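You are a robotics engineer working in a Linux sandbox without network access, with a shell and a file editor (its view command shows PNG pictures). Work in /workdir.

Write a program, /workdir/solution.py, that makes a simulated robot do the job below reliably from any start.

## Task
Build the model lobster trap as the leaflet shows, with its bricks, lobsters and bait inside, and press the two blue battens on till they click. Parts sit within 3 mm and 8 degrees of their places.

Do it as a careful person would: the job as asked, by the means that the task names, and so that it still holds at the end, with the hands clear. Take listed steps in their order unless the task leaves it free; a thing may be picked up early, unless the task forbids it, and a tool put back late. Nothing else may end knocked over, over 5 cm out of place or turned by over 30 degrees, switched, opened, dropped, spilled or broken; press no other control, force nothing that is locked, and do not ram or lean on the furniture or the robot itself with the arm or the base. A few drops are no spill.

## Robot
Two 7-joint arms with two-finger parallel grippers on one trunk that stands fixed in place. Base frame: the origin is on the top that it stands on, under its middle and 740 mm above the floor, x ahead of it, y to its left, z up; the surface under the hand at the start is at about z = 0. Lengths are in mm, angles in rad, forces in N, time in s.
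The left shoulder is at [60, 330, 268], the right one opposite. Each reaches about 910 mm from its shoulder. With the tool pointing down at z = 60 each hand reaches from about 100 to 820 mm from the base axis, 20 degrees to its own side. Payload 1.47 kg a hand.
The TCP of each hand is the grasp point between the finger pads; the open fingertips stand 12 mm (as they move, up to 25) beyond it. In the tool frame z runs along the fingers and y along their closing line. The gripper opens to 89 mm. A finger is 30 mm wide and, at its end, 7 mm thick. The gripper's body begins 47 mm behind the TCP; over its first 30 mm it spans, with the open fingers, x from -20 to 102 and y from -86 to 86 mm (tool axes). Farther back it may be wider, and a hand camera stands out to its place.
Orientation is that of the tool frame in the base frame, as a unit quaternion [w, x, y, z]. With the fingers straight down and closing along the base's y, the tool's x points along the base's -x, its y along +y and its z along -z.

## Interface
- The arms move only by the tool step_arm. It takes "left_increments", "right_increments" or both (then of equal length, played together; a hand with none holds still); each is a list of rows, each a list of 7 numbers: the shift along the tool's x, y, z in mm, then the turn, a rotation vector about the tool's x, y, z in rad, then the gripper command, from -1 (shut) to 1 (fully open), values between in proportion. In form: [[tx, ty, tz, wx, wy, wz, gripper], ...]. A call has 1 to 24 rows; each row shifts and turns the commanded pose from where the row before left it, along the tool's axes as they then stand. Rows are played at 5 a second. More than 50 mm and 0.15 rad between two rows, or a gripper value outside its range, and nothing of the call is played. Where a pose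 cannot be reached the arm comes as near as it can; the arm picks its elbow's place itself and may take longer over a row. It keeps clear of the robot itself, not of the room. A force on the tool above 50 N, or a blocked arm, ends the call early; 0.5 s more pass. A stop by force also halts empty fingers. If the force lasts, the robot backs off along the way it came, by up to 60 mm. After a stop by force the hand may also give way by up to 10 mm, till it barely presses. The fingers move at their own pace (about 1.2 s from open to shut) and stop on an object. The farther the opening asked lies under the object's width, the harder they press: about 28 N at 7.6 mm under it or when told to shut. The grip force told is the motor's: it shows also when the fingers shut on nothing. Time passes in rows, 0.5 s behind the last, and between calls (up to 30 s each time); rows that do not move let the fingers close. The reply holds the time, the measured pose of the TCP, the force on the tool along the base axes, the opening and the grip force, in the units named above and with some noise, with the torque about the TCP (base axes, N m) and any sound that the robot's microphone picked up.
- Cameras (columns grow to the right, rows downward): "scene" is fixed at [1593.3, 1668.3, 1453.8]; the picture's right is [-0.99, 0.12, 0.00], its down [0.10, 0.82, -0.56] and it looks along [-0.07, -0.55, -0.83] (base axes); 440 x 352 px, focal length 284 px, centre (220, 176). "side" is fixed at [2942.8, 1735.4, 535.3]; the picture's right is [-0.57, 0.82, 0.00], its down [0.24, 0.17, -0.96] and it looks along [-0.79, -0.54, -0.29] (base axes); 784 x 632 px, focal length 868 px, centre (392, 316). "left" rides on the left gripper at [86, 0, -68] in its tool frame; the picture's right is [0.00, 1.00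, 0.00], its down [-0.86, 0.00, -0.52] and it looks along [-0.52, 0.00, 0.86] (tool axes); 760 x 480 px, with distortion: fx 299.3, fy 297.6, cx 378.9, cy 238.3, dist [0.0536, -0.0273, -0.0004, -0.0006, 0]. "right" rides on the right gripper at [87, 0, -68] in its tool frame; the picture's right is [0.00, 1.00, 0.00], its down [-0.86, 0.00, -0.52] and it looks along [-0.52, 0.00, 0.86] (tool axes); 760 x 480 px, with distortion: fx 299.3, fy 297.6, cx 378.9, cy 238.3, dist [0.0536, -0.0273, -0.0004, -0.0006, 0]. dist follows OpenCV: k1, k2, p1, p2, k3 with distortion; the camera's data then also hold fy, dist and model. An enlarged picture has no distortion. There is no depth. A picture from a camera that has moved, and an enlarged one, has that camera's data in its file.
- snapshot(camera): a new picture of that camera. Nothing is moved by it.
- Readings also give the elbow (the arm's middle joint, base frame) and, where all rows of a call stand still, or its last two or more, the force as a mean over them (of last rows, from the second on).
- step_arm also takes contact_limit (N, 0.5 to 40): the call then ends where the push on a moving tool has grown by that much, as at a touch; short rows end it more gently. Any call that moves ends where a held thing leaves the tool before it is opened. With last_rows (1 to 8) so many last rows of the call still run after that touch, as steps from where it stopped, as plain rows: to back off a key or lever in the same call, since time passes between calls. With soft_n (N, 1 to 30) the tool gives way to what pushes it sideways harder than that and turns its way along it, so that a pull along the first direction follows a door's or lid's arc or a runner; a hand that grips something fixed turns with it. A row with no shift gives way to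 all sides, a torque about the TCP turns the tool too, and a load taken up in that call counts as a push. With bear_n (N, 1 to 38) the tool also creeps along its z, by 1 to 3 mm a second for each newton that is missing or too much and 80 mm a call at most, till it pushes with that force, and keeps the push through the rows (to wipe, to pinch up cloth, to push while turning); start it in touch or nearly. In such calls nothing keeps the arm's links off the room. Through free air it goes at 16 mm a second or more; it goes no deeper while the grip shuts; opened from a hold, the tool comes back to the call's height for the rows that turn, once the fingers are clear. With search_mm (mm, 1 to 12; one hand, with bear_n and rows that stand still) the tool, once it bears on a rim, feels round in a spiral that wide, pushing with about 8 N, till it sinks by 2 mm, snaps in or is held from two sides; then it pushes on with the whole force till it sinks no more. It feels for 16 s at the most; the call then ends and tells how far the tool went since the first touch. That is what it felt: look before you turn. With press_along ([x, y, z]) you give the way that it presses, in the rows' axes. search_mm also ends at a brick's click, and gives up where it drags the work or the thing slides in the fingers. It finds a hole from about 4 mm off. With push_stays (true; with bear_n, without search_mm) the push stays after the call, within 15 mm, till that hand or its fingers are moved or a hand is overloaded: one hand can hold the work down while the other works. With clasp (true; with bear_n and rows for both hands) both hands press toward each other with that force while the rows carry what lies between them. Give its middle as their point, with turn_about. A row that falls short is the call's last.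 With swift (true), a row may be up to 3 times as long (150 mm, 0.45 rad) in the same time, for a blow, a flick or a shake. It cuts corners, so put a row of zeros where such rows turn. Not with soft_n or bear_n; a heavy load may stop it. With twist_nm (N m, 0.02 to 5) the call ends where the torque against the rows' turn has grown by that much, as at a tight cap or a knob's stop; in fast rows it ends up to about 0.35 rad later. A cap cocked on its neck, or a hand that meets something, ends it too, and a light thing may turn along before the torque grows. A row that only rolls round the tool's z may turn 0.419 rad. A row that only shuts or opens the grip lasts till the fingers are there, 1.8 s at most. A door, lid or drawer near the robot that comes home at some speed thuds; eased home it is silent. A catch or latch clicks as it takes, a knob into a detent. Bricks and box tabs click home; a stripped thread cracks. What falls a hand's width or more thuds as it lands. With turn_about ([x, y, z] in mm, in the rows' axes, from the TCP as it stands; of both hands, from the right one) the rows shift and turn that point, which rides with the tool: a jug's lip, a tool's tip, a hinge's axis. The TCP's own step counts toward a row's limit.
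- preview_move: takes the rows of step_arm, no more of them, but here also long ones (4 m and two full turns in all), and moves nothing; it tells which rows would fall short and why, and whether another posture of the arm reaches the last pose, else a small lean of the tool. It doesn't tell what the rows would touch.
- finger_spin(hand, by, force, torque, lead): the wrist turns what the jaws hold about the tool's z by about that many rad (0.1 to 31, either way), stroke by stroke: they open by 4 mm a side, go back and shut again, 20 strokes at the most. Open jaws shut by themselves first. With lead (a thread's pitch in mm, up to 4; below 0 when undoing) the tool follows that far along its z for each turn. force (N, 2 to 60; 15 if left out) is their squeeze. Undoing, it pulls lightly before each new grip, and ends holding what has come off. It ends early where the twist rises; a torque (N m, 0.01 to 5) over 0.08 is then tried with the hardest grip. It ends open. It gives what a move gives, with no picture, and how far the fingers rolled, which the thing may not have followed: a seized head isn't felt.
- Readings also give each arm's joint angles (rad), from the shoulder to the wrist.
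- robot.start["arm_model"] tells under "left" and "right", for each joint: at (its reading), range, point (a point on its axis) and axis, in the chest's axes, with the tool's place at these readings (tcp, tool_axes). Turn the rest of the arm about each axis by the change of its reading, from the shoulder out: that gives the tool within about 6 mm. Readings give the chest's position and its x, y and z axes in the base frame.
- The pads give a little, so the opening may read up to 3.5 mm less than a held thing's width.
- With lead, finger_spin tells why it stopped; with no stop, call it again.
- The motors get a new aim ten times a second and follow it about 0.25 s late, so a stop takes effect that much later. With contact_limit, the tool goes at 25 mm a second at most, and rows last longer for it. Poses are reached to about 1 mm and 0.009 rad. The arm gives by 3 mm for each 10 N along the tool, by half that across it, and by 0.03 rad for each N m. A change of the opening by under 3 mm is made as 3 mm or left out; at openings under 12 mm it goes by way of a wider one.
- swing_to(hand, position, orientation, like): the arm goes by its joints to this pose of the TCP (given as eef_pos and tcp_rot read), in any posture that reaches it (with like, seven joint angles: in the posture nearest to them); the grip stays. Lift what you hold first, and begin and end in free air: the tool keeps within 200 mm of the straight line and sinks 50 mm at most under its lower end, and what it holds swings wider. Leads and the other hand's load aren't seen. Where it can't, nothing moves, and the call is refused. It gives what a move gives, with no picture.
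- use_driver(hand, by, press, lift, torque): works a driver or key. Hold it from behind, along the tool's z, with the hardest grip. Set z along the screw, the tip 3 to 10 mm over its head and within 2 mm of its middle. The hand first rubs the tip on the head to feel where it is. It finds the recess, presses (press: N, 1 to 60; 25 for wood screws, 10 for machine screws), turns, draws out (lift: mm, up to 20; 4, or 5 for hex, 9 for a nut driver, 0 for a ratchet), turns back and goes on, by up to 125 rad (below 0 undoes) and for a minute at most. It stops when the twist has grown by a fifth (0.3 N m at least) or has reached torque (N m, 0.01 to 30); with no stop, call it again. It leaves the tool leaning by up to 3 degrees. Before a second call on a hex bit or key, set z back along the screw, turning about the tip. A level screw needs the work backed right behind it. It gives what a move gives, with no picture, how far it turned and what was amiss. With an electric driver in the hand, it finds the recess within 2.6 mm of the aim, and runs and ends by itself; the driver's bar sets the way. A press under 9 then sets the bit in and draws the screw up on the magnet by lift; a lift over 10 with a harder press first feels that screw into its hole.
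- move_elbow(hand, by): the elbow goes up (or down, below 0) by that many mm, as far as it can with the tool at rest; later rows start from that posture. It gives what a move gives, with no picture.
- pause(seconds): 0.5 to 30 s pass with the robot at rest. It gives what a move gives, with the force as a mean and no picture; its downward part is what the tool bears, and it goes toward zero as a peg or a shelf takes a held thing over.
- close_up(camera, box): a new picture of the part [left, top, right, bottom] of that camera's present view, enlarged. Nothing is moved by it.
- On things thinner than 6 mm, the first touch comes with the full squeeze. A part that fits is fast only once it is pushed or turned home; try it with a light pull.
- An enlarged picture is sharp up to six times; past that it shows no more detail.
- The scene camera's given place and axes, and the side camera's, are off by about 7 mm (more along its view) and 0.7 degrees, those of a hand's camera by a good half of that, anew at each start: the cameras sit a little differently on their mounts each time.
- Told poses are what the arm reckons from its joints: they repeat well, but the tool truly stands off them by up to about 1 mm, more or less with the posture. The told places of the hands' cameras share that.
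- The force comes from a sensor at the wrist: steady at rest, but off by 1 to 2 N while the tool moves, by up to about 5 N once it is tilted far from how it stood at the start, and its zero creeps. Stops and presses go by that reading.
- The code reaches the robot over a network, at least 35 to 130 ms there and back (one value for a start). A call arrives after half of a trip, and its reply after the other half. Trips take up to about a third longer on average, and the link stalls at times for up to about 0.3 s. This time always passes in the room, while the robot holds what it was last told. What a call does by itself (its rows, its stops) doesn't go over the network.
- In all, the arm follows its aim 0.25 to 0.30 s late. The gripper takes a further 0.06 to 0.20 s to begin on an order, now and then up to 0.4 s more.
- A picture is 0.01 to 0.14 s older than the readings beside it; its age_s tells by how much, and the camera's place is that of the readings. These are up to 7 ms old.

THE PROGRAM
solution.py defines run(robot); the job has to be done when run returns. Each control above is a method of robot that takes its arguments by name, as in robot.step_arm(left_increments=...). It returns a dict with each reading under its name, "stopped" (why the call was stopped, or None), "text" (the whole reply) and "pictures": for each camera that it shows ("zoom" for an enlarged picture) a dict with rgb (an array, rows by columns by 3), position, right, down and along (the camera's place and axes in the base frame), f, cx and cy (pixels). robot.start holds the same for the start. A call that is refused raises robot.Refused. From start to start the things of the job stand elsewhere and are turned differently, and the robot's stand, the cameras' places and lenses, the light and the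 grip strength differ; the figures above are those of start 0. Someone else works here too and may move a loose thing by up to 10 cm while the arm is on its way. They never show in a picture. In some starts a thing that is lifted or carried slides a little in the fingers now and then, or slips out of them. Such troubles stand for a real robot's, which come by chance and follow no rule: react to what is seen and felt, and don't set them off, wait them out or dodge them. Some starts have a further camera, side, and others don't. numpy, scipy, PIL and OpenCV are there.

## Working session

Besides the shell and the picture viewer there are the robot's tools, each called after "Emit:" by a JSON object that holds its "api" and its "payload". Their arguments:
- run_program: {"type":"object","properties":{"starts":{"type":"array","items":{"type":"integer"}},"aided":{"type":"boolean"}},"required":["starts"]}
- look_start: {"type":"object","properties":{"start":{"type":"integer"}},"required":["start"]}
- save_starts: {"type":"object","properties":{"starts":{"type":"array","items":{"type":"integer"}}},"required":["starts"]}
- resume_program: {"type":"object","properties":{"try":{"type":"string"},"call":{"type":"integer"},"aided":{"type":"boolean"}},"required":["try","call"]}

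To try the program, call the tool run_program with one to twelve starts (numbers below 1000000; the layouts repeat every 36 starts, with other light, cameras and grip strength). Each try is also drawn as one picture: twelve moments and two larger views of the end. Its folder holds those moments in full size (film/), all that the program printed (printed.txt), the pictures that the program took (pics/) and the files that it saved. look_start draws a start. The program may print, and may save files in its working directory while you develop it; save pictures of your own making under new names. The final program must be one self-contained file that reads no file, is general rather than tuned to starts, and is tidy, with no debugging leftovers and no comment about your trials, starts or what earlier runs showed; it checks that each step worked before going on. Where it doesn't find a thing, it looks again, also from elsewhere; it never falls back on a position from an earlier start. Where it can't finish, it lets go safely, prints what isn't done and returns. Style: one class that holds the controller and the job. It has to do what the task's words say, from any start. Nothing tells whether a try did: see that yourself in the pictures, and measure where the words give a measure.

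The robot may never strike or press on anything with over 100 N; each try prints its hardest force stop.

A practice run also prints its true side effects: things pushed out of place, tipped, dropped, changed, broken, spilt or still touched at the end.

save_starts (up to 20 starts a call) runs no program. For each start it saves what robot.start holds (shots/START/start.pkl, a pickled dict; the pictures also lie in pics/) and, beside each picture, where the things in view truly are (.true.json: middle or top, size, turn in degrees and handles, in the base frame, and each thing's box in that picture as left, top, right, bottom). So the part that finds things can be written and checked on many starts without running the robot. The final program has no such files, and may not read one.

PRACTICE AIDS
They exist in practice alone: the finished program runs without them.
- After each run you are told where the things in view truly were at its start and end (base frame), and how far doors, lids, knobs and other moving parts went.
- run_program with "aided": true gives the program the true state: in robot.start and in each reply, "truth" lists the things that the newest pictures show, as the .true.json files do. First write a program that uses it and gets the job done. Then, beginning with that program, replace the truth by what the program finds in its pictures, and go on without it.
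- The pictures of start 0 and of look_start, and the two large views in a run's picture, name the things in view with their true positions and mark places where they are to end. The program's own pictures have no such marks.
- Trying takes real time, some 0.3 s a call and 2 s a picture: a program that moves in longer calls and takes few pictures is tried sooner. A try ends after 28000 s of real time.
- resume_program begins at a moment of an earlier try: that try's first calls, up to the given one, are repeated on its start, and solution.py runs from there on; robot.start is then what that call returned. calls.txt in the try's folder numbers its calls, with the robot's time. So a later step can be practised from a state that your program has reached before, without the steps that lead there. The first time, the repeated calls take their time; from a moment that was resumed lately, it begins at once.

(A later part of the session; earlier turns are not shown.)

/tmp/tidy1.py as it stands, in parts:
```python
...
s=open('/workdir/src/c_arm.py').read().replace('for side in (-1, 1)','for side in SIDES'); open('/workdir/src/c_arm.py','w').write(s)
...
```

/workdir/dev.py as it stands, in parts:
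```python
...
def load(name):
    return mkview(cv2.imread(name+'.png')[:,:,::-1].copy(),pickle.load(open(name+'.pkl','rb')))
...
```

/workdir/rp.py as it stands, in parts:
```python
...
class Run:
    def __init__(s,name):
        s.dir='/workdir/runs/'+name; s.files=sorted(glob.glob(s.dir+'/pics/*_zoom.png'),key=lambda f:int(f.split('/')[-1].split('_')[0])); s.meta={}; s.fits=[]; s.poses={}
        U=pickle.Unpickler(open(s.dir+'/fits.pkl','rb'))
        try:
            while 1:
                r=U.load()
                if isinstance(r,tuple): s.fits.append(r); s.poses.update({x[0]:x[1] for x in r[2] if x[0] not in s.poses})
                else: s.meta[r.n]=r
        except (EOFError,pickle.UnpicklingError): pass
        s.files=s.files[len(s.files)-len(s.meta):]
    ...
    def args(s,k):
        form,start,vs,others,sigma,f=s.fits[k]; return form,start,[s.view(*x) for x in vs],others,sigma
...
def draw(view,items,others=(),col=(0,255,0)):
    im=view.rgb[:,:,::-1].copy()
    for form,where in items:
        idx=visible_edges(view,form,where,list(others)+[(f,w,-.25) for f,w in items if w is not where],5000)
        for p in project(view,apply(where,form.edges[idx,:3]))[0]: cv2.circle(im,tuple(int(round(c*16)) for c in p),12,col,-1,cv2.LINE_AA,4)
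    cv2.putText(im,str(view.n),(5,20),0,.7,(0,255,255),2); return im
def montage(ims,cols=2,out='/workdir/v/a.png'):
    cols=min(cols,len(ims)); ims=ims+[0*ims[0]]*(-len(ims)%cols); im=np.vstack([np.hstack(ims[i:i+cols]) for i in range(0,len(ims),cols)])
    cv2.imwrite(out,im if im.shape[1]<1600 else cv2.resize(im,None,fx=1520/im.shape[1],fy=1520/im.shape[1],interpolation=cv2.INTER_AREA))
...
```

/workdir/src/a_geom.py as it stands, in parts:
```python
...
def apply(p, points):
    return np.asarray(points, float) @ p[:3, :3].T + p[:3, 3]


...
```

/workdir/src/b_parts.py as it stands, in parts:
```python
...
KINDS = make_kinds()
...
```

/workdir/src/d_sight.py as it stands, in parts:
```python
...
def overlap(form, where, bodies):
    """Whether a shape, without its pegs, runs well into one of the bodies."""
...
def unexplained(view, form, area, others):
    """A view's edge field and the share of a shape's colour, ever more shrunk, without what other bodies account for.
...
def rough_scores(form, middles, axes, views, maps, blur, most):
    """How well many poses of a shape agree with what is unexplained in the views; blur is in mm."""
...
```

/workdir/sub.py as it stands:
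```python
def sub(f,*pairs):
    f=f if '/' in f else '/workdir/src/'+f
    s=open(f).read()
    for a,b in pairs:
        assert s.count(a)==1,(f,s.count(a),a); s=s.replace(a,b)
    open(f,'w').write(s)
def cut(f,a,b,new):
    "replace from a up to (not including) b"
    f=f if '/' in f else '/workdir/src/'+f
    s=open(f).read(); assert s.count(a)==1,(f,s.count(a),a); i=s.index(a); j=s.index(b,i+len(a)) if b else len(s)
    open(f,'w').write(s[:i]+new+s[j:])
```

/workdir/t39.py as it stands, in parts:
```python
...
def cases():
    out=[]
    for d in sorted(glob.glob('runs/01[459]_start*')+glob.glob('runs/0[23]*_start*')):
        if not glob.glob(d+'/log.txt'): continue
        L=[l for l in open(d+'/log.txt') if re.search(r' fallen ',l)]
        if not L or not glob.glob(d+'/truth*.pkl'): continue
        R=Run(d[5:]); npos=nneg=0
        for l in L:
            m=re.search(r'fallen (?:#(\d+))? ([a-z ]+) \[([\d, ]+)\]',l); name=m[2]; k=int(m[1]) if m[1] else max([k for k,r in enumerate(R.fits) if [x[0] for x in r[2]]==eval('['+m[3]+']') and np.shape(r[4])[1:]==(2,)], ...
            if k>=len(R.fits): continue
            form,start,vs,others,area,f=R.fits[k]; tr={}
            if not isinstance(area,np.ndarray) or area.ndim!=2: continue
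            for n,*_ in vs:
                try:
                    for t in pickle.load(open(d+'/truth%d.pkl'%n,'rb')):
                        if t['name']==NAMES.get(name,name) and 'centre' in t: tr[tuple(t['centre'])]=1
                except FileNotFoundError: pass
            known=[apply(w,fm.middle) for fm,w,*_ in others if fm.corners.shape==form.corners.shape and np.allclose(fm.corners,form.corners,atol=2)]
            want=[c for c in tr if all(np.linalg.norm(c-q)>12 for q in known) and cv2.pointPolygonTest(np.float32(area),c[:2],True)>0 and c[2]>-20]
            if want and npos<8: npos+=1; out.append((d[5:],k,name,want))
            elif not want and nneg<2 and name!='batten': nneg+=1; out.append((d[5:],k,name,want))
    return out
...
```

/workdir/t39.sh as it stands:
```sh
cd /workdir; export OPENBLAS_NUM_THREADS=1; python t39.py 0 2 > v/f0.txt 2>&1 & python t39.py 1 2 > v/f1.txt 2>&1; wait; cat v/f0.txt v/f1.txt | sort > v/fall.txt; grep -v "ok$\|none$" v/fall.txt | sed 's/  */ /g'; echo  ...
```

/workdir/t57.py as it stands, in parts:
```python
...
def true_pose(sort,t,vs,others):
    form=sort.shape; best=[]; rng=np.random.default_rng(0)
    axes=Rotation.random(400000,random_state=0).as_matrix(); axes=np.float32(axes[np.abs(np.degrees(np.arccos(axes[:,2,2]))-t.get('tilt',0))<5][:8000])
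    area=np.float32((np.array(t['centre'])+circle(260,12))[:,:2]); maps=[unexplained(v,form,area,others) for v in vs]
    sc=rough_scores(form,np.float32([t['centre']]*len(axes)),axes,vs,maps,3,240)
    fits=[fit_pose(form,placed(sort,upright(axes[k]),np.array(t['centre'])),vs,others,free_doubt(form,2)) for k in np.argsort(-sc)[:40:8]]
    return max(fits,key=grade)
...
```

```bash
cd /workdir && cat > keep.sh <<'E'
#!/bin/bash
# keeps copies of the runs' pictures
cd /workdir; mkdir -p keep; for d in runs/*_start*; do n=$(basename $d); [ -f $d/fits.pkl ] && [ ! -d keep/$n ] && ls $d/pics/*_zoom.png >/dev/null 2>&1 && mkdir keep/$n && cp $d/pics/*_zoom.png keep/$n/; done; du -sh keep
E
chmod +x keep.sh; ./keep.sh; python - <<'E'
from sub import *
sub('./rp.py',("glob.glob(s.dir+'/pics/*_zoom.png')","glob.glob('/workdir/keep/'+name+'/*_zoom.png') or glob.glob(s.dir+'/pics/*_zoom.png')"))
sub('./t39.py',("if not glob.glob(d+'/log.txt'): continue","if not glob.glob('keep/'+d[5:]): continue"))
E
rm v/cases.pkl; python t39.py; time bash t39.sh | cut -c1-110; cp v/fall.txt v/fall_base.txt
```

```text
3.5G	keep
84
033_start184 94 lath want [ 552. -253. 30.] got [ 550. -149. 31.] g 0.41 5.3s MISS
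033_start184 95 lath want [ 552. -253. 30.] got g 0.00 5.4s MISS
033_start190 86 side panel want [553. -34. 55.] got g 0.00 5.1s MISS
033_start192 187 net frame want [476. -94. 67.] got [465. -51. 56.] g 0.61 5.9s MISS
035_start259 96 side panel want [506. 3. 38.] got [490. 3. 36.] g 0.95 5.0s FALSE
035_start264 169 net frame want [459. 261. 72.] got [482. 8. 74.] g 0.48 5.4s MISS
035_start264 173 net frame want [459. 261. 72.] got [464. 263. 55.] g 0.54 4.5s MISS
035_start264 176 net frame want [459. 261. 72.] got [456. 156. 64.] g 0.28 4.9s MISS
035_start264 181 net frame want [459. 261. 72.] got [465. 266. 59.] g 0.55 4.7s MISS
035_start264 197 net frame want [459. 261. 72.] got [453. 262. 74.] g 0.77 3.6s MISS
035_start264 201 net frame want [459. 261. 72.] got g 0.00 5.0s MISS
035_start264 216 net frame want [459. 261. 72.] got [474. 264. 61.] g 0.53 5.0s MISS
035_start265 135 net frame want [478. 213. 54.] got g 0.00 5.2s MISS
035_start265 137 net frame want [478. 213. 54.] got g 0.00 4.8s MISS
035_start265 140 net frame want [478. 213. 54.] got g 0.00 5.1s MISS
035_start265 166 net frame want [478. 213. 54.] got g 0.00 5.1s MISS
035_start265 169 net frame want [478. 213. 54.] got g 0.00 5.4s MISS
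035_start273 151 net frame want [ 624. -105. 72.] got [ 526. -134. 55.] g 0.51 5.1s MISS
035_start273 154 net frame want [ 624. -105. 72.] got [ 568. -197. 83.] g 0.44 4.5s MISS
035_start273 160 net frame want [] got [569. -19. 41.] g 0.88 4.4s FALSE
035_start273 165 net frame want [ 624. -105. 72.] got [ 589. -209. 38.] g 0.87 4.5s FALSE
035_start273 169 net frame want [ 624. -105. 72.] got [ 590. -210. 55.] g 0.45 4.7s MISS
035_start273 172 net frame want [ 624. -105. 72.] got [ 591. -196. 61.] g 0.49 4.6s MISS
035_start273 192 net frame want [ 624. -105. 72.] got [526. -60. 60.] g 0.39 5.8s MISS
035_start273 205 net frame want [ 624. -105. 72.] got [ 551. -207. 83.] g 0.40 5.8s MISS
ok 52 none 7
real	3m47.978s
user	6m40.710s
sys	0m22.305s
```

```bash
cd /workdir && cat > t59.py <<'E'
from t57 import *
ims=[]
for run,ks in (('035_start265',(135,137)),):
    R=Run(run); sort=KINDS['net frame']; form=sort.shape
    for k in ks:
        _,start,vs,others,area=R.args(k)
        t=[x for v in vs for f in glob.glob(R.dir+'/truth%d.pkl'%v.n) for x in pickle.load(open(f,'rb')) if x['name']=='net frame']
        f=true_pose(sort,t[0],vs,others); maps=[unexplained(v,form,area,others) for v in vs]
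        sc=lambda p,b,m:rough_scores(form,np.float32([apply(p,form.middle)]),np.float32([p[:3,:3]]),vs,maps,b,m)[0]
        print(run,k,'true %.2f/%.2f'%(f.share,f.tint),apply(f.pose,form.middle).round(),'ov',overlap(form,f.pose,others),'rough %.3f %.3f %.3f'%(sc(f.pose,5,48),sc(f.pose,5,240),sc(f.pose,1,240)))
        ims+=[draw(v,[(form,f.pose)],others) for v in vs[:2]] if k==135 else []
montage(ims)
E
python t59.py
```

```text
035_start265 135 true 0.76/0.85 [478. 212.  53.] ov True rough 0.343 0.346 0.478
035_start265 137 true 0.75/0.94 [478. 212.  53.] ov True rough 0.328 0.334 0.444
```

View /workdir/v/a.png

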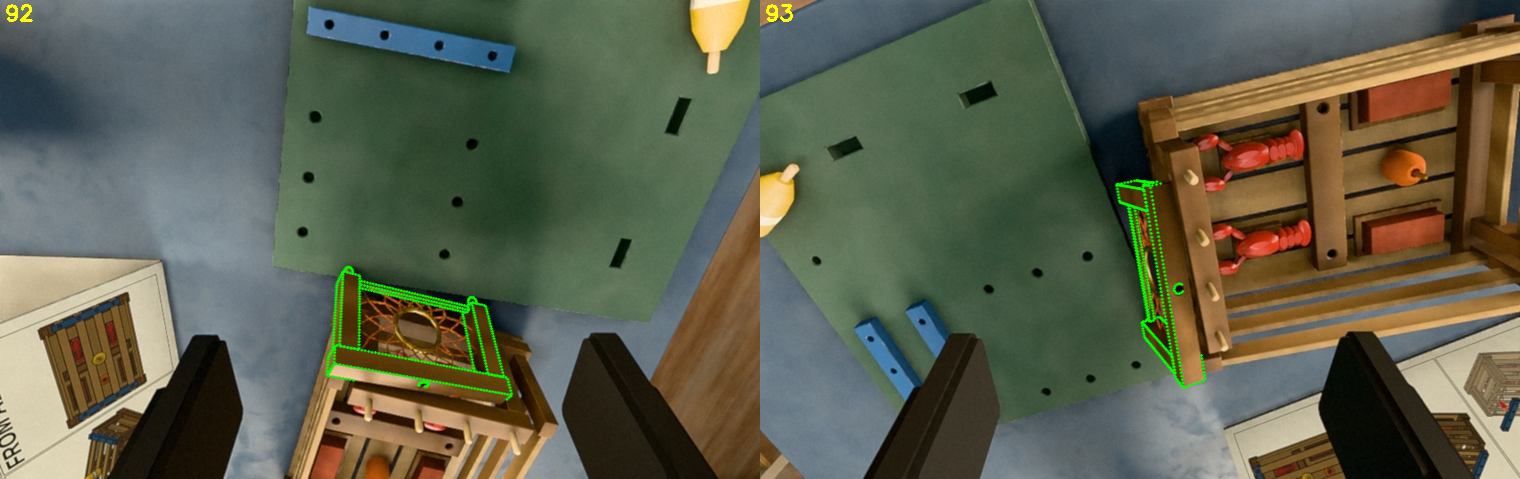

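```bash
cd /workdir && ls && wc -l src/*.py && cat build.py && cat t39.sh && ls runs | tail -20
```

```text
__pycache__
acc.py
aud.py
build.py
cols.pkl
colstat.py
cr.py
cs.py
cs2.py
dev.py
exp1.py
grid.py
keep
keep.sh
lg.sh
meas_floor.py
meas_parts.py
measure.py
mont.py
old_geom.py
pics
refit.py
rp.py
runlist.txt
runs
shots
slips.py
sm.sh
solution.py
src
src_012
src_015
src_019
src_023
src_024
src_025
src_032
src_034
st.sh
start0
sub.py
t1.py
t10.py
t11.py
t12.py
t13.py
t14.py
t15.py
t16.py
t17.py
t18.py
t19.py
t2.py
t20.py
t21.py
t22.py
t23.py
t24.py
t25.py
t26.py
t27.py
t28.py
t29.py
t3.py
t30.py
t31.py
t32.py
t33.py
t34.py
t35.py
t36.py
t37.py
t38.py
t39.py
t39.sh
t4.py
t40.py
t41.py
t42.py
t43.py
t44.py
t5.py
t50.py
t51.py
t52.py
t53.py
t54.py
t55.py
t56.py
t57.py
t58.py
t59.py
t6.py
t7.py
t8.py
t9.py
t_all.py
t_arm.py
t_col.py
t_col2.py
t_col3.py
t_fall.py
t_fetch.py
t_plan.py
t_short.py
t_stock.py
t_survey.py
top.py
tr.py
truthsum.py
truthsum2.py
v
xlib.py
   202 src/a_geom.py
   150 src/b_parts.py
   215 src/c_arm.py
   622 src/d_sight.py
   204 src/e_plan.py
  1103 src/f_job.py
   128 src/z_dev.py
  2624 total
"build.py [final | until=NAME | state=PATH | drop=a,b]"
import sys,base64,re
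a=dict(x.split('=') if '=' in x else (x,1) for x in sys.argv[1:])
s=''.join(open('/workdir/src/'+f+'.py').read() for f in 'a_geom b_parts c_arm d_sight e_plan f_job'.split())
if 'final' not in a:
    st={int(re.search(r'state(\d+)',f)[1]):base64.b64encode(open(f,'rb').read()).decode() for f in a['state'].split(',')} if 'state' in a else None
    s+='\nUNTIL=%r\nSTATE=%r\nCALL0=%d\nDROP=%r\nOFFSET=%s\nLIMIT=%s\n'%(a.get('until'),st,0,[x for x in a.get('drop','').split(',') if x],a.get('offset',0),a.get('limit',150 if st else 760))+open('/workdir/src/z_dev.py').read()
compile(s,'solution.py','exec'); open('/workdir/solution.py','w').write(s); print(len(s.splitlines()),'lines')
cd /workdir; export OPENBLAS_NUM_THREADS=1; python t39.py 0 2 > v/f0.txt 2>&1 & python t39.py 1 2 > v/f1.txt 2>&1; wait; cat v/f0.txt v/f1.txt | sort > v/fall.txt; grep -v "ok$\|none$" v/fall.txt | sed 's/  */ /g'; echo ok $(grep -c "ok$" v/fall.txt) none $(grep -c "none$" v/fall.txt)
034_start225
034_start226
034_start231
034_start233
034_start237
034_start238
034_start239
034_start248
035_start252
035_start256
035_start257
035_start259
035_start260
035_start263
035_start264
035_start265
035_start266
035_start268
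035_start270
035_start273
```

```bash
cd /workdir && cat src/d_sight.py
```

```text
# ---------------------------------------------------------------- pictures

# the hue (degrees) and saturation of each colour in glaring light, at its palest and at its deepest; then their spread
COLOURS = {"wood": ((50, 0.15), (35, 0.35), (33, 0.88), 0.05), "buoy": ((50, 0.3), (45, 0.55), (48, 0.95), 0.045),
           "bead": ((11, 0.16), (20, 0.62), (27, 0.93), 0.035), "brick": ((10, 0.32), (11, 0.55), (18, 0.88), 0.035),
           "lobster": ((0, 0.3), (1, 0.45), (8, 0.93), 0.045), "batten": ((210, 0.45), (210, 0.55), (210, 0.9), 0.07),
           "tray": ((140, 0.15), (140, 0.22), (145, 0.4), 0.07), "table": ((210, 0.15), (210, 0.22), (210, 0.35), 0.07),
           "paper": ((0, 0), (0, 0), (50, 0.1), 0.06)}
GLARE = 225
CHROMAS = (-0.18, 0.16), (-0.27, -0.16)  # log(red / green) and log(blue / green) of the table and of the trays


def view_of(picture, blockers):
    """An undistorted picture with its camera; blockers are bodies (shape, pose, growth) that may stand in the way."""
    told = pose(picture["position"], upright(np.transpose([picture[axis] for axis in ("right", "down", "along")])))
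    smooth = cv2.GaussianBlur(picture["rgb"].astype(np.float32), (0, 0), 0.9)
    return Record(smooth=smooth, told=told, pose=told, f=picture["f"], blockers=blockers, maps={}, cast=np.zeros(2),
                  centre=np.array([picture["cx"], picture["cy"]]) - 0.5)


def edge_field(smooth):
    """The strength of edges times the cosine and the sine of twice their normal's direction."""
    root = np.sqrt(smooth + 20)
    gx, gy = (cv2.Sobel(root, cv2.CV_32F, *order, scale=0.125) for order in ((1, 0), (0, 1)))
    cosine, sine = (gx * gx - gy * gy) @ np.ones(3, np.float32), (gx * gy) @ np.full(3, 2, np.float32)
    return cv2.merge([cosine, sine]) / (np.hypot(cosine, sine) + 0.12)[..., None]


def edge_map(view, level):
    """The view's edge field, blurred and shrunk by two to the power of level."""
    if level not in view.maps:
        view.maps[level] = cv2.pyrDown(edge_map(view, level - 1)) if level else edge_field(view.smooth)
    return view.maps[level]


def colour_cast(views):
    """By how much a camera shifts the chroma, judged from the table's and the trays' together."""
    pixels = np.log(np.vstack([view.smooth[::6, ::6].reshape(-1, 3) for view in views]) + 6)
    chroma, ticks = pixels[:, ::2] - pixels[:, 1:2], np.linspace(-0.355, 0.355, 72)
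    table, tray = (cv2.GaussianBlur(np.histogram2d(*(chroma - known).T, ticks)[0], (0, 0), 4) for known in CHROMAS)
    return ticks[list(np.unravel_index(np.argmax(table * np.sqrt(tray)), table.shape))] + 0.005


@lru_cache(maxsize=None)
def colour_table(colours):
    """How likely (0 to 255) each hue and saturation is to be one of the colours, without glare and with it."""
    def shade(hue, saturation):
        return saturation * np.exp(1j * np.radians(hue))

    shades, likely = shade(np.arange(361)[:, None, None], np.linspace(0, 1, 101)[:, None]), {}
    for name, (glaring, pale, deep, spread) in COLOURS.items():
        distances = [np.abs(shades - np.linspace(shade(*pale), shade(*end), 30)).min(2) for end in (deep, glaring)]
        likely[name] = np.exp(-0.5 * (np.minimum.accumulate(distances) / spread) ** 2)
    return np.uint8(255 * np.minimum(sum(map(likely.get, colours)) / (np.max(list(likely.values()), 0) + 0.003), 1))


def colour_map(view, colours):
    """How likely (0 to 255) each pixel is to have one of the colours."""
    if colours not in view.maps:
        balanced = (view.smooth + 6) * np.exp(-np.insert(view.cast, 1, 0), dtype=np.float32)
        hue, saturation, value = cv2.split(cv2.cvtColor(balanced, cv2.COLOR_RGB2HSV))
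        cells = np.int32(value > GLARE), np.int32(hue + 0.5), np.int32(100 * saturation + 0.5)
        view.maps[colours] = colour_table(colours)[cells]
    return view.maps[colours]


def sample(image, pixels):
    return cv2.remap(image, np.asarray(pixels, np.float32), None, cv2.INTER_LINEAR, borderMode=cv2.BORDER_REPLICATE)


def project(view, points):
    """Pixels and depths of points in the base frame."""
    local = (points - view.pose[:3, 3]) @ view.pose[:3, :3]
    depth = np.maximum(local[..., 2], 1.0)
    return local[..., :2] / depth[..., None] * view.f + view.centre, depth


def in_picture(view, points):
    pixels, depth = project(view, points)
    return ((pixels > 5) & (pixels < np.array(view.smooth.shape[1::-1]) - 6)).all(-1) & (depth > 20)


def hidden(eye, points, bodies):
    """Which points lie behind or inside one of the bodies, given as (shape, pose, growth)."""
    def passing(start, rays, middle, reach):
        nearest = np.clip(rays @ (middle - start) / (rays * rays).sum(1), 0, 1)
        return ((start - middle + rays * nearest[:, None]) ** 2).sum(1) < reach ** 2

    result = np.zeros(len(points), bool)
    for form, where, growth in bodies:
        start, rays = apply(invert(where), eye), (points - eye) @ where[:3, :3]
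        index = np.flatnonzero(~result & passing(start, rays, form.middle, form.radius + 2 * abs(growth)))
        for part in form.solids if len(index) else ():
            height = part.planes[:, :3] @ start + part.planes[:, 3] - growth
            slope = part.planes[:, :3] @ rays[index].T
            cut = -height[:, None] / np.where(np.abs(slope) < 1e-9, 1e-9, slope)
            enter, leave = np.where(slope <= -1e-9, cut, 0).max(0), np.where(slope <= -1e-9, 1, cut).min(0)
            result[index] |= np.maximum(enter, 0) < np.minimum(leave, 1)
    return result


def facing_edges(form, eye):
    """The edge points of a shape that would show from a place in its own frame."""
    towards = eye - form.edges[:, :3]
    first, second = ((towards * form.edges[:, k:k + 3]).sum(1) > 0 for k in (6, 9))
    return np.flatnonzero(np.where(form.edges[:, 12] > 0, first | second, first ^ second))


def mouths(edges):
    """Edge points, with the rims of holes raised to their faces."""
    return edges[:, :3] + edges[:, 6:9] * edges[:, 13:]


def visible_edges(view, form, where, others, most):
    """Indices of the edge points that the view shows, up to about the number given."""
    eye = view.pose[:3, 3]
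    index = facing_edges(form, apply(invert(where), eye))
    index = thinned(index[in_picture(view, apply(where, form.edges[index, :3]))], 2 * most)
    bodies = [(form, where, -0.25)] + others + view.blockers
    return index[~hidden(eye, apply(where, mouths(form.edges[index])), bodies)]


def visible_inner(view, form, where, others):
    """The points inside a shape at which the view should show its colour."""
    points = apply(where, form.inner)
    return form.inner[in_picture(view, points) & ~hidden(view.pose[:3, 3], points, others + view.blockers)]


def pixel_slopes(view, where, local):
    """The pixels of a body's points, their depths, and how the pixels move with a twist of the body."""
    pixels, depth = project(view, apply(where, local))
    lens = np.concatenate([np.tile(np.eye(2) * view.f, (len(local), 1, 1)), (view.centre - pixels)[..., None]], 2)
    by_shift = lens / depth[:, None, None] @ view.pose[:3, :3].T @ where[:3, :3]
    return pixels, depth, np.concatenate([by_shift, np.cross(local[:, None], by_shift)], 2)


def edge_normals(slopes, edges):
    return unit((slopes[..., :3] @ edges[:, 3:6, None])[:, ::-1, 0]) * (-1, 1)


def doubled(normals):
    return np.c_[normals[:, 0] ** 2 - normals[:, 1] ** 2, 2 * normals[:, 0] * normals[:, 1]].astype(np.float32)


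# ---------------------------------------------------------------- fitting shapes to pictures

def evened(slopes):
    """Weights that favour the few edge points which alone pin down some way of moving."""
    lever = (slopes @ np.linalg.inv(slopes.T @ slopes + np.diag([3.0] * 3 + [3e3] * 3)) * slopes).sum(1)
    return 0.5 + 0.5 * lever / max(lever.mean(), 1e-9)


def pose_scores(form, where, twists, views, others, blur):
    """How well edges and colour agree with the views for each twist of a pose; blur is in mm."""
    edge, tint, edge_count, tint_count = 0, 0, 30, 10
    twists = twists.astype(np.float32)
    for view in views:
        edges = form.edges[visible_edges(view, form, where, others, 700 // (len(views) + 1))]
        if len(edges):
            pixels, depth, slopes = pixel_slopes(view, where, edges[:, :3])
            normals = edge_normals(slopes, edges)
            weights = evened((normals[:, None] @ slopes)[:, 0] * depth[:, None] / view.f)
            level = int(np.clip(np.rint(np.log2(blur * view.f / np.median(depth))), 0, 5))
            moved = (twists @ slopes.reshape(-1, 6).T.astype(np.float32) + pixels.ravel()) / 2 ** level
            field = sample(edge_map(view, level), moved.reshape(len(twists), -1, 2))
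            edge = edge + field.reshape(len(twists), -1) @ (doubled(normals) * weights[:, None]).ravel()
            edge_count += len(edges)
        inner = thinned(visible_inner(view, form, where, others), 60)
        if len(inner):
            pixels, _, slopes = pixel_slopes(view, where, inner)
            moved = (twists @ slopes.reshape(-1, 6).T + pixels.ravel()).reshape(len(twists), -1, 2)
            tint = tint + sample(colour_map(view, form.colours), moved).sum(1) / 255
            tint_count += len(inner)
    return np.zeros(len(twists)) + edge / edge_count + 0.4 * tint / tint_count


def search_pose(form, start, views, others, sigma):
    """The best pose found by ever narrower random draws; sigma maps normal draws to twists of the start."""
    rng = np.random.default_rng(0)
    extent = np.linalg.norm(sigma[:3]) + 0.5 * form.radius * np.linalg.norm(sigma[3:])
    rounds = int(np.clip(np.log(max(extent, 0.1) / 0.5) / np.log(1.7), 1, 8))
    where, parents, offset = start, np.zeros((1, 6)), np.zeros(6)
    for stage in range(rounds):
        scale = 1.3 / 1.7 ** stage
        count = 900 if stage == 0 else 400
        draws = np.vstack([parents, parents[np.arange(count) % len(parents)] + scale * rng.normal(size=(count, 6))])
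        scores = pose_scores(form, where, (draws - offset) @ sigma.T, views, others, 0.1 * extent * scale)
        parents = draws[np.argsort(0.003 * (draws ** 2).sum(1) - scores)[:max(3, 14 - 3 * stage)]]
        where, offset = twisted(where, sigma @ (parents[0] - offset)), parents[0]
    return where


def nearest_edges(view, colours, pixels, normals, spread):
    """For each edge point, the offset in pixels to the likeliest edge in the picture, and that edge's merit."""
    reach = int(np.clip(2.5 * np.median(spread), 3, 40))
    steps = np.arange(-reach - 2, reach + 3)
    across = pixels[:, None] + normals[:, None] * steps[None, :, None]
    along = normals[:, None, ::-1] * (-1, 1)
    colour = sum(sample(view.smooth, across + along * k) for k in (-1.5, 0, 1.5)) / 3
    change = np.linalg.norm(colour[:, 2:] - colour[:, :-2], axis=2)
    strength = change / (2 * np.sqrt(colour.mean((1, 2))[:, None] + 20))
    left, middle, right = strength[:, :-2], strength[:, 1:-1], strength[:, 2:]
    tint = sample(colour_map(view, colours), across) / 255
    merit = np.where((middle >= left) & (middle > right) & (middle > 0.25), middle / (middle + 0.8), 0)
    merit = merit * (0.15 + 0.85 * np.maximum(tint[:, :-4], tint[:, 4:]))
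    offset = steps[2:-2] + 0.5 * (right - left) / np.maximum(2 * middle - left - right, 1e-6)
    best = (merit * np.exp(-0.5 * np.minimum((offset / spread[:, None]) ** 2, 50))).argmax(1)
    rows = np.arange(len(best))
    return np.where(merit[rows, best] > 0, offset[rows, best], 0), merit[rows, best]


def edge_equations(view, form, where, index, spread_mm):
    """Misses (mm) of a shape's edges in a view, their weights, and their slopes for a twist of the shape."""
    edges = form.edges[index]
    pixels, depth, slopes = pixel_slopes(view, where, edges[:, :3])
    normals, scale = edge_normals(slopes, edges), view.f / depth
    spread = np.maximum(spread_mm * scale, 0.8)
    offset, merit = nearest_edges(view, form.colours, pixels, normals, spread)
    weight = merit / (1 + (offset / spread) ** 2) ** 2 / (0.3 ** 2 + (0.6 / scale) ** 2)
    return Record(miss=offset / scale, weight=weight, slope=(normals[:, None] @ slopes)[:, 0] / scale[:, None],
                  found=np.minimum(merit / 0.4, 1) * (np.abs(offset) < np.maximum(0.6 * scale, 1.1)))


def found_share(sets):
    """The share of edges found. It is low too where those that pin down some shift are not, as at a strip's ends."""
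    found, shifts = np.concatenate([e.found for e in sets]), np.vstack([e.slope[:, :3] for e in sets])
    weakest = eigh((shifts.T * found) @ shifts + 3 * np.eye(3), shifts.T @ shifts + 3 * np.eye(3))[0][0]
    return min(sum(e.found @ evened(e.slope) for e in sets) / (len(found) + 5), 1.6 * weakest)


def fit_pose(form, start, views, others, sigma):
    """Moves a shape onto its edges in the views, from a start whose doubt is sigma (as in search_pose).

    Gives the pose, the share of visible edges found, their number, the share of its colour, and the weight of
    the evidence for twists of the pose.
    """
    where, evidence, share, count = search_pose(form, start, views, others, sigma), np.zeros((6, 6)), 0.0, 0
    trust = np.linalg.inv(sigma @ sigma.T + np.diag([1e-6] * 3 + [1e-10] * 3))
    for stage, spread in enumerate((1.0, 0.8, 0.6, 0.5, 0.4, 0.35)):
        if stage % 3 == 0:
            indices = [visible_edges(view, form, where, others, 1600 // (len(views) + 1)) for view in views]
        sets = [edge_equations(view, form, where, index, spread) for view, index in zip(views, indices) if len(index)]
        if sets:
            evidence = sum((e.slope.T * e.weight) @ e.slope for e in sets) / 6
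            pull = trust @ twist_between(where, start) + sum((e.slope.T * e.weight) @ e.miss for e in sets) / 6
            where = twisted(where, np.linalg.solve(trust + evidence, pull))
            share, count = found_share(sets), sum(len(e.found) for e in sets)
    inner = [(view, apply(where, visible_inner(view, form, where, others))) for view in views]
    tint = [value for view, points in inner if len(points)
            for value in sample(colour_map(view, form.colours), project(view, points)[0][None])[0]]
    return Record(pose=where, share=share, count=count, tint=np.mean(tint) / 255 if tint else 0.0, evidence=evidence)


def insight(form, where, eye, bodies):
    """The weight of the evidence for twists of a shape's pose that a picture from a place would give."""
    local = apply(invert(where), eye)
    edges = form.edges[thinned(facing_edges(form, local), 80)]
    edges = edges[~hidden(eye, apply(where, mouths(edges)), bodies)]
    normals = unit(np.cross(edges[:, 3:6], edges[:, :3] - local))
    slopes = np.c_[normals, np.cross(edges[:, :3], normals)]
    return slopes.T @ slopes / (1 + np.linalg.norm(local) / 200) ** 2


def level_variance(form, evidence):
    """How unsure (mm squared) the level places of a shape's corners are, given the weight of the evidence."""
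    levers = np.array([np.c_[np.eye(3), np.cross(np.eye(3), corner).T][:2] for corner in thinned(form.corners, 12)])
< truncated lines 269-358 >
...alf
            np.add.at(template[..., channels], (rows, columns), values / len(places))
        score = cv2.matchTemplate(plan, template, cv2.TM_CCORR) * inside
        rows, columns = np.nonzero((score == cv2.dilate(score, np.ones((7, 7)))) & (score > 0.07))
        for k in np.argsort(-score[rows, columns])[:most]:
            place = (corner[0] + CELL * columns[k], corner[1] + CELL * rows[k], 0)
            found.append((score[rows[k], columns[k]], pose(place) @ spin @ rest))
    return sorted(found, key=lambda item: -item[0])


def pose_gap(sort, first, second):
    """How far (mm) a part's corners lie apart in two poses, in its nearest like turn."""
    corners = sort.shape.corners * (0, 0, 1) if sort.round else sort.shape.corners
    return min(np.linalg.norm(apply(first @ flip - second, corners), axis=1).max() for flip in sort.flips)


def overlap(form, where, bodies):
    """Whether a shape, without its pegs, runs well into one of the bodies."""
    points = np.vstack([form.inner, thinned(form.edges[:, :3], 300)])
    points = apply(where, points[points[:, 2] >= 0])
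    for body, place, *_ in bodies:
        if np.linalg.norm(apply(place, body.middle) - apply(where, form.middle)) < body.radius + form.radius:
            depth = depth_in(body.solids, apply(invert(place), points))
            if (depth > 1.5).mean() > 0.02 or (depth > -2).mean() > 0.6:
                return True
    return False


def standing_doubt(sort, where, shift, loose):
    """The sigma of a thing on the table; a loose one may also lean."""
    spin = 0 if sort.round and abs(where[2, 2]) > 0.9 else min(1.3 * shift / sort.shape.radius, 0.2)
    rise, tilt = (4, min(7 / sort.shape.radius, 0.25)) if loose else (0.3, 0.004)
    return doubt(where, shift, rise, spin, tilt, sort.shape.middle)


def free_doubt(form, shift):
    """The sigma of a shape whose points may be off by about a distance in any way."""
    sigma = np.diag(np.r_[np.full(3, shift), np.minimum(shift / spread_of(form), 0.25)])
    sigma[:3, 3:] = np.cross(form.middle, sigma[3:, 3:]).T
    return sigma


def held_doubt(sort, tool, held, slide, aside):
    """The sigma of a part that may have slid down between the pads, or aside; held is its pose in the tool's axes."""
    wobble = 0.04 if sort.name == "lobster" else 0.01
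    pitch = max(slide, aside) * min(1.5 / sort.shape.radius, 0.025)
    ways = np.array([Z, tool[2, :3] * (1, 0, 1)]) * slide
    scales = np.diag([0, 0, 0, wobble, pitch, wobble])
    scales[:3, :3] = np.linalg.cholesky(np.diag([aside, 0.6, 0.5]) ** 2 + ways.T @ ways / 2)
    return doubt(held, 1, 1, 1, 1, invert(held)[:3, 3]) @ scales


def grade(fit):
    return fit.share + 0.4 * min(fit.tint, 1.5 * fit.share)


def best_roll(sort, fit, views, others):
    """Tries a middling fit of a block at all rolls about its length, since they have much the same outline."""
    form, fits = sort.shape, [fit]
    if len(sort.flips) == 4 and fit.tint > 0.5 and 0.3 < fit.share < 0.8:
        for angle in np.arange(1, 6) * np.pi / 6:
            start = fit.pose @ pose(form.middle, turn(X * angle)) @ pose(-form.middle)
            fits.append(fit_pose(form, start, views, others, free_doubt(form, 3)))
    return max(fits, key=lambda each: grade(each) + 0.04 * (each is fit))


def settle(sort, fit, views, others):
    """A freely fitted part, refitted as lying in one of its resting ways where the views allow that."""
    fit = best_roll(sort, fit, views, others)
    middle, options = apply(fit.pose, sort.shape.middle), []
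    for rest in sort.usual + sort.rests:
        for flip in sort.flips:
            axes = (fit.pose @ flip)[:3, :3]
            if sort.round and abs(rest[2, 2]) < 0.5:
                axes = axes @ turn(Z * (np.arctan2(axes[2, 1], axes[2, 0]) - np.arctan2(rest[2, 1], rest[2, 0])))
            up = axes @ rest[2, :3]
            height = apply(rest, sort.shape.middle)[2]
            if up[2] > 0.97 and abs(height - middle[2]) < 4:
                axes = turn(unit(np.cross(up, Z)) * np.arccos(min(up[2], 1))) @ axes
                options.append((up[2], pose(np.r_[middle[:2], height] - axes @ sort.shape.middle, axes)))
    if options:
        start = max(options, key=lambda option: option[0])[1]
        flat = fit_pose(sort.shape, start, views, others, standing_doubt(sort, start, 1.5, False))
        if grade(flat) > grade(fit) - 0.04:
            return flat
    return fit


def period_of(sort, rest):
    """The turn about the vertical after which a resting thing looks the same again; 0 if it always does."""
    if sort.round and abs(rest[2, 2]) > 0.9:
        return 0
    likes = ((rest @ flip @ invert(rest))[:3, :3] for flip in sort.flips)
    return np.pi if any(np.allclose(axes, turn(Z * np.pi), atol=0.01) for axes in likes) else 2 * np.pi


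def locate(sort, count, views, area, others):
    """The best fits of up to count things of a sort that lie in a usual way and run into none of the other bodies."""
    form, starts = sort.shape, []
    blur, shift = (0.6, 3.5 if sort.round else 2.4) if sort.seats else (1.8, 13)
    for rest in sort.usual:
        picked = []
        for score, where in sightings(form, rest, period_of(sort, rest), views, area, 3 * count + 6, blur)[:300]:
            if all(pose_gap(sort, where, earlier) > 8 + 0.1 * form.radius for _, earlier in picked):
                if not overlap(form, where, others):
                    picked.append((score, where))
                    if len(picked) == 2 * count + 2:
                        break
        starts += picked
    loose, fits = form.radius < 75 and form.colours != WOOD, []
    for _, where in sorted(starts, key=lambda start: -start[0])[:3 * count + 3]:
        fit = fit_pose(form, where, views, others, standing_doubt(sort, where, shift, loose))
        fits.append(settle(sort, fit, views, others) if loose else fit)
    return best_apart(form, fits, others)


def best_apart(form, fits, others):
    """The fits that run neither into the other bodies nor into better fits, the best first."""
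    chosen = []
    for fit in sorted(fits, key=grade, reverse=True):
        if not overlap(form, fit.pose, others + [(form, earlier.pose) for earlier in chosen]):
            chosen.append(fit)
    return chosen


# ---------------------------------------------------------------- finding a part that has fallen

def unexplained(view, form, area, others):
    """A view's edge field and the share of a shape's colour, ever more shrunk, without what other bodies account for.
    What lies before a body of that colour, the leaflet's drawings or the area's border counts less."""
    kept, shaded = (np.full(view.smooth.shape[:2], value, np.float32) for value in (1, 0.3))
    inside = np.pad(area + 30 * unit(area.mean(0) - area), ((0, 0), (0, 1)))
    cv2.fillConvexPoly(shaded, cv2.convexHull(project(view, inside)[0].astype(np.int32)), 1)
    for body, where, _ in others:
        index = visible_edges(view, body, where, [each for each in others if each[1] is not where], 3000)
        pixels, depth = project(view, apply(where, body.edges[index, :3]))
        for pixel, radius in zip(np.rint(pixels).astype(int).tolist(), 2.2 * view.f / depth):
            cv2.circle(kept, pixel, int(radius + 0.5), 0, -1)
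        for part in body.solids if set(body.colours) & {*form.colours, "paper"} else ():
            pixels, depth = project(view, apply(where, part.corners))
            if depth.min() > 20:
                cv2.fillConvexPoly(shaded, cv2.convexHull(np.int32(pixels)), 0.3 if body.hue == ("paper",) else 0.6)
    colour = colour_map(view, form.colours) * shaded * free_pixels(view) / 255
    maps = [np.dstack([edge_map(view, 0) * (kept * cv2.dilate(colour, np.ones((5, 5))))[..., None], colour])]
    for _ in range(5):
        maps.append(cv2.pyrDown(maps[-1]))
    return maps


def spread_of(form):
    """How far (mm) a shape's points move for a turn of one radian about each of its axes."""
    spread = form.edges[:, :3].var(0)
    return np.sqrt(spread.sum() - spread)


def spun(axes, vectors):
    return axes @ Rotation.from_rotvec(vectors).as_matrix().astype(np.float32)


def come_to_rest(form, places, axes, ground, rng):
    """Lets copies of a shape tip over on a height map, their middles above the places. Gives middles and axes."""
    points = np.vstack([rng.permutation(form.corners)[:16],
                        rng.permutation(form.edges[:, :3])[:int(form.radius / 3) + 16]])
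    points, spread, rows = np.float32(points - form.middle), spread_of(form), np.arange(len(axes))
    offsets, heights = np.float32((places - ground.corner) / ground.step + 0.5), np.float32(ground.heights)
    lowest_z, lowest_axes = np.full(len(axes), np.inf), axes.copy()
    for step in 0.6 * spread.mean() * 0.7 ** np.arange(12):
        x, y, z = (axes[:, k] @ points.T for k in range(3))
        needed = heights[np.int32(x / ground.step + offsets[:, :1]), np.int32(y / ground.step + offsets[:, 1:])] - z
        support = needed.argmax(1)
        lower = needed[rows, support] < lowest_z
        lowest_z[lower], lowest_axes[lower] = needed[rows, support][lower], axes[lower]
        axes = spun(axes, step * unit(np.cross(points[support], axes[:, 2]) / spread) / np.maximum(spread, step))
    return np.float32(np.c_[places, lowest_z]), lowest_axes


def rough_scores(form, middles, axes, views, maps, blur, most):
    """How well many poses of a shape agree with what is unexplained in the views; blur is in mm."""
    rng = np.random.default_rng(most)
    edges, inner = np.float32(rng.permutation(form.edges)[:most]), rng.permutation(form.inner)[:most // 4]
    points = np.float32(np.vstack([edges[:, :3], edges[:, :3] + edges[:, 3:6], inner]) - form.middle)
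    edge, tint, edge_count, count = 0, 0, 0.1 * most, len(edges)
    for view, levels in zip(views, maps):
        eyes = ((np.float32(view.pose[:3, 3]) - middles)[:, None] @ axes)[:, 0]
        first, second = (eyes @ edges[:, k:k + 3].T > (points[:count] * edges[:, k:k + 3]).sum(1) for k in (6, 9))
        facing = np.where(edges[:, 12] > 0, first | second, first ^ second)
        back = np.float32(view.pose[:3, :3].T) @ axes
        x, y, z = (back[:, k] @ points.T - (back[:, k] * eyes).sum(1, keepdims=True) for k in range(3))
        z = np.maximum(z, 1)
        x, y = x / z, y / z
        dx, dy = (each[:, count:2 * count] - each[:, :count] for each in (x, y))
        shrink = 2 ** int(np.clip(np.rint(np.log2(blur * view.f / np.median(z[:, 0]))), 0, 5))
        columns, rows = (np.delete(each, np.s_[count:2 * count], 1) * float(view.f / shrink) + float(centre / shrink)
                         for each, centre in zip((x, y), view.centre))
        field = cv2.remap(levels[shrink.bit_length() - 1], columns, rows, cv2.INTER_LINEAR)
        cosine, sine = field[:, :count, 0], field[:, :count, 1]
        along = (cosine * (dy * dy - dx * dx) - 2 * sine * dx * dy) / (dx * dx + dy * dy + 1e-12)
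        edge, edge_count = edge + (along * facing).sum(1), edge_count + facing.sum(1)
        tint = tint + field[:, count:, 2].mean(1)
    return edge / edge_count + 0.3 * tint / len(views)


def locate_fallen(sort, views, area, others):
    """The best fits of a part that lies in any way on the table or on the other bodies."""
    form, rng, count = sort.shape, np.random.default_rng(0), 12000
    low, high, blur = area.min(0), area.max(0), min(5, form.radius / 10)
    ground = relief([each[:2] for each in others], (low + high) / 2, (high - low).max() / 2 + form.radius + 30, 3, 1.5)
    maps = [unexplained(view, form, area, others) for view in views]

    def dropped(places):
        return come_to_rest(form, places, np.float32(Rotation.from_quat(rng.normal(size=(len(places), 4))).as_matrix()),
                            ground, rng)

    def ranked(batches, softness, most):
        """The best of each set of like poses."""
        scores = np.concatenate([rough_scores(form, *batch, views, maps, softness, most) for batch in batches])
        order = np.argsort(-scores)
        places, turned = (np.concatenate(each)[order[:count]] for each in zip(*batches))
        keys = np.rint(np.c_[places / (4 * blur), 3 * turned[..., 2], 3 * turned[..., 0] * (not sort.round)])
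        best = np.sort(np.unique(keys, axis=0, return_index=True)[1])[:2000]
        return places[best], turned[best]

    throws = int(np.prod(high - low) / 3e4) + 1
    middles, axes = ranked([dropped(rng.uniform(low, high, (count, 2))) for _ in range(throws)], 5, 48)
    nearby = middles[np.arange(count) % 60, :2] + rng.uniform(-4, 4, (count, 2))
    middles, axes = ranked([(middles, axes), dropped(nearby)], blur, 240)
    for kept, step in ((400, blur), (200, 0.7 * blur), (100, 0.5 * blur), (60, 0.3 * blur), (40, 0.2 * blur)):
        parents = np.arange(count // 2) % min(kept, len(axes))
        shifts, turns = np.float32(rng.normal(size=(2, len(parents), 3)) * step * rng.random((len(parents), 1)))
        varied = middles[parents] + shifts, spun(axes[parents], turns / spread_of(form))
        middles, axes = ranked([varied], 0.7 * step, 240)
    starts = []
    for middle, turned in zip(middles[:60], map(upright, axes)):
        where = pose(middle - turned @ form.middle, turned)
        if all(pose_gap(sort, where, earlier) > 5 for earlier in starts):
            starts.append(where)
    fits = [fit_pose(form, where, views, others, free_doubt(form, 2)) for where in starts[:int(4 + 400 / form.radius)]]
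    return best_apart(form, [settle(sort, fit, views, others) for fit in sorted(fits, key=grade)[-3:]], others)


def mount_errors(sights, floor):
    """The twists by which the two cameras sit off their told places, and the floor's pose.

    Sights are (hand, told camera pose, the floor's fit in that picture). Each arm may stand a little off as a whole.
    """
    weights = []
    for _, told, fit in sights:
        step = invert(fit.pose) @ told
        carry = np.block([[step[:3, :3], np.cross(step[:3, 3], step[:3, :3].T).T], [np.zeros((3, 3)), step[:3, :3]]])
        wobble = carry * np.repeat([0.4, 0.0008], 3)
        spread = np.linalg.inv(fit.evidence + np.eye(6) * 1e-4) + wobble @ wobble.T
        weights.append(np.linalg.cholesky(np.linalg.inv(spread)).T)

    def unpacked(values):
        mounts, offsets = values[3:].reshape(2, 2, 6) * np.repeat([1, 0.002], 3)
        place = twisted(floor, np.r_[values[:2], 0, 0, 0, values[2] / 200])
        return dict(zip(HANDS, 8 * mounts)), place, dict(zip(HANDS, offsets))

    def misses(values):
        mounts, place, offsets = unpacked(values)
        seen = (told @ invert(twisted(told, mounts[hand])) @ twisted(place, offsets[hand]) for hand, told, _ in sights)
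        rows = [weight @ twist_between(fit.pose, where) for (_, _, fit), weight, where in zip(sights, weights, seen)]
        return np.concatenate(rows + [values[3:]])

    return unpacked(least_squares(misses, np.zeros(27), loss="soft_l1").x)[:2]
```

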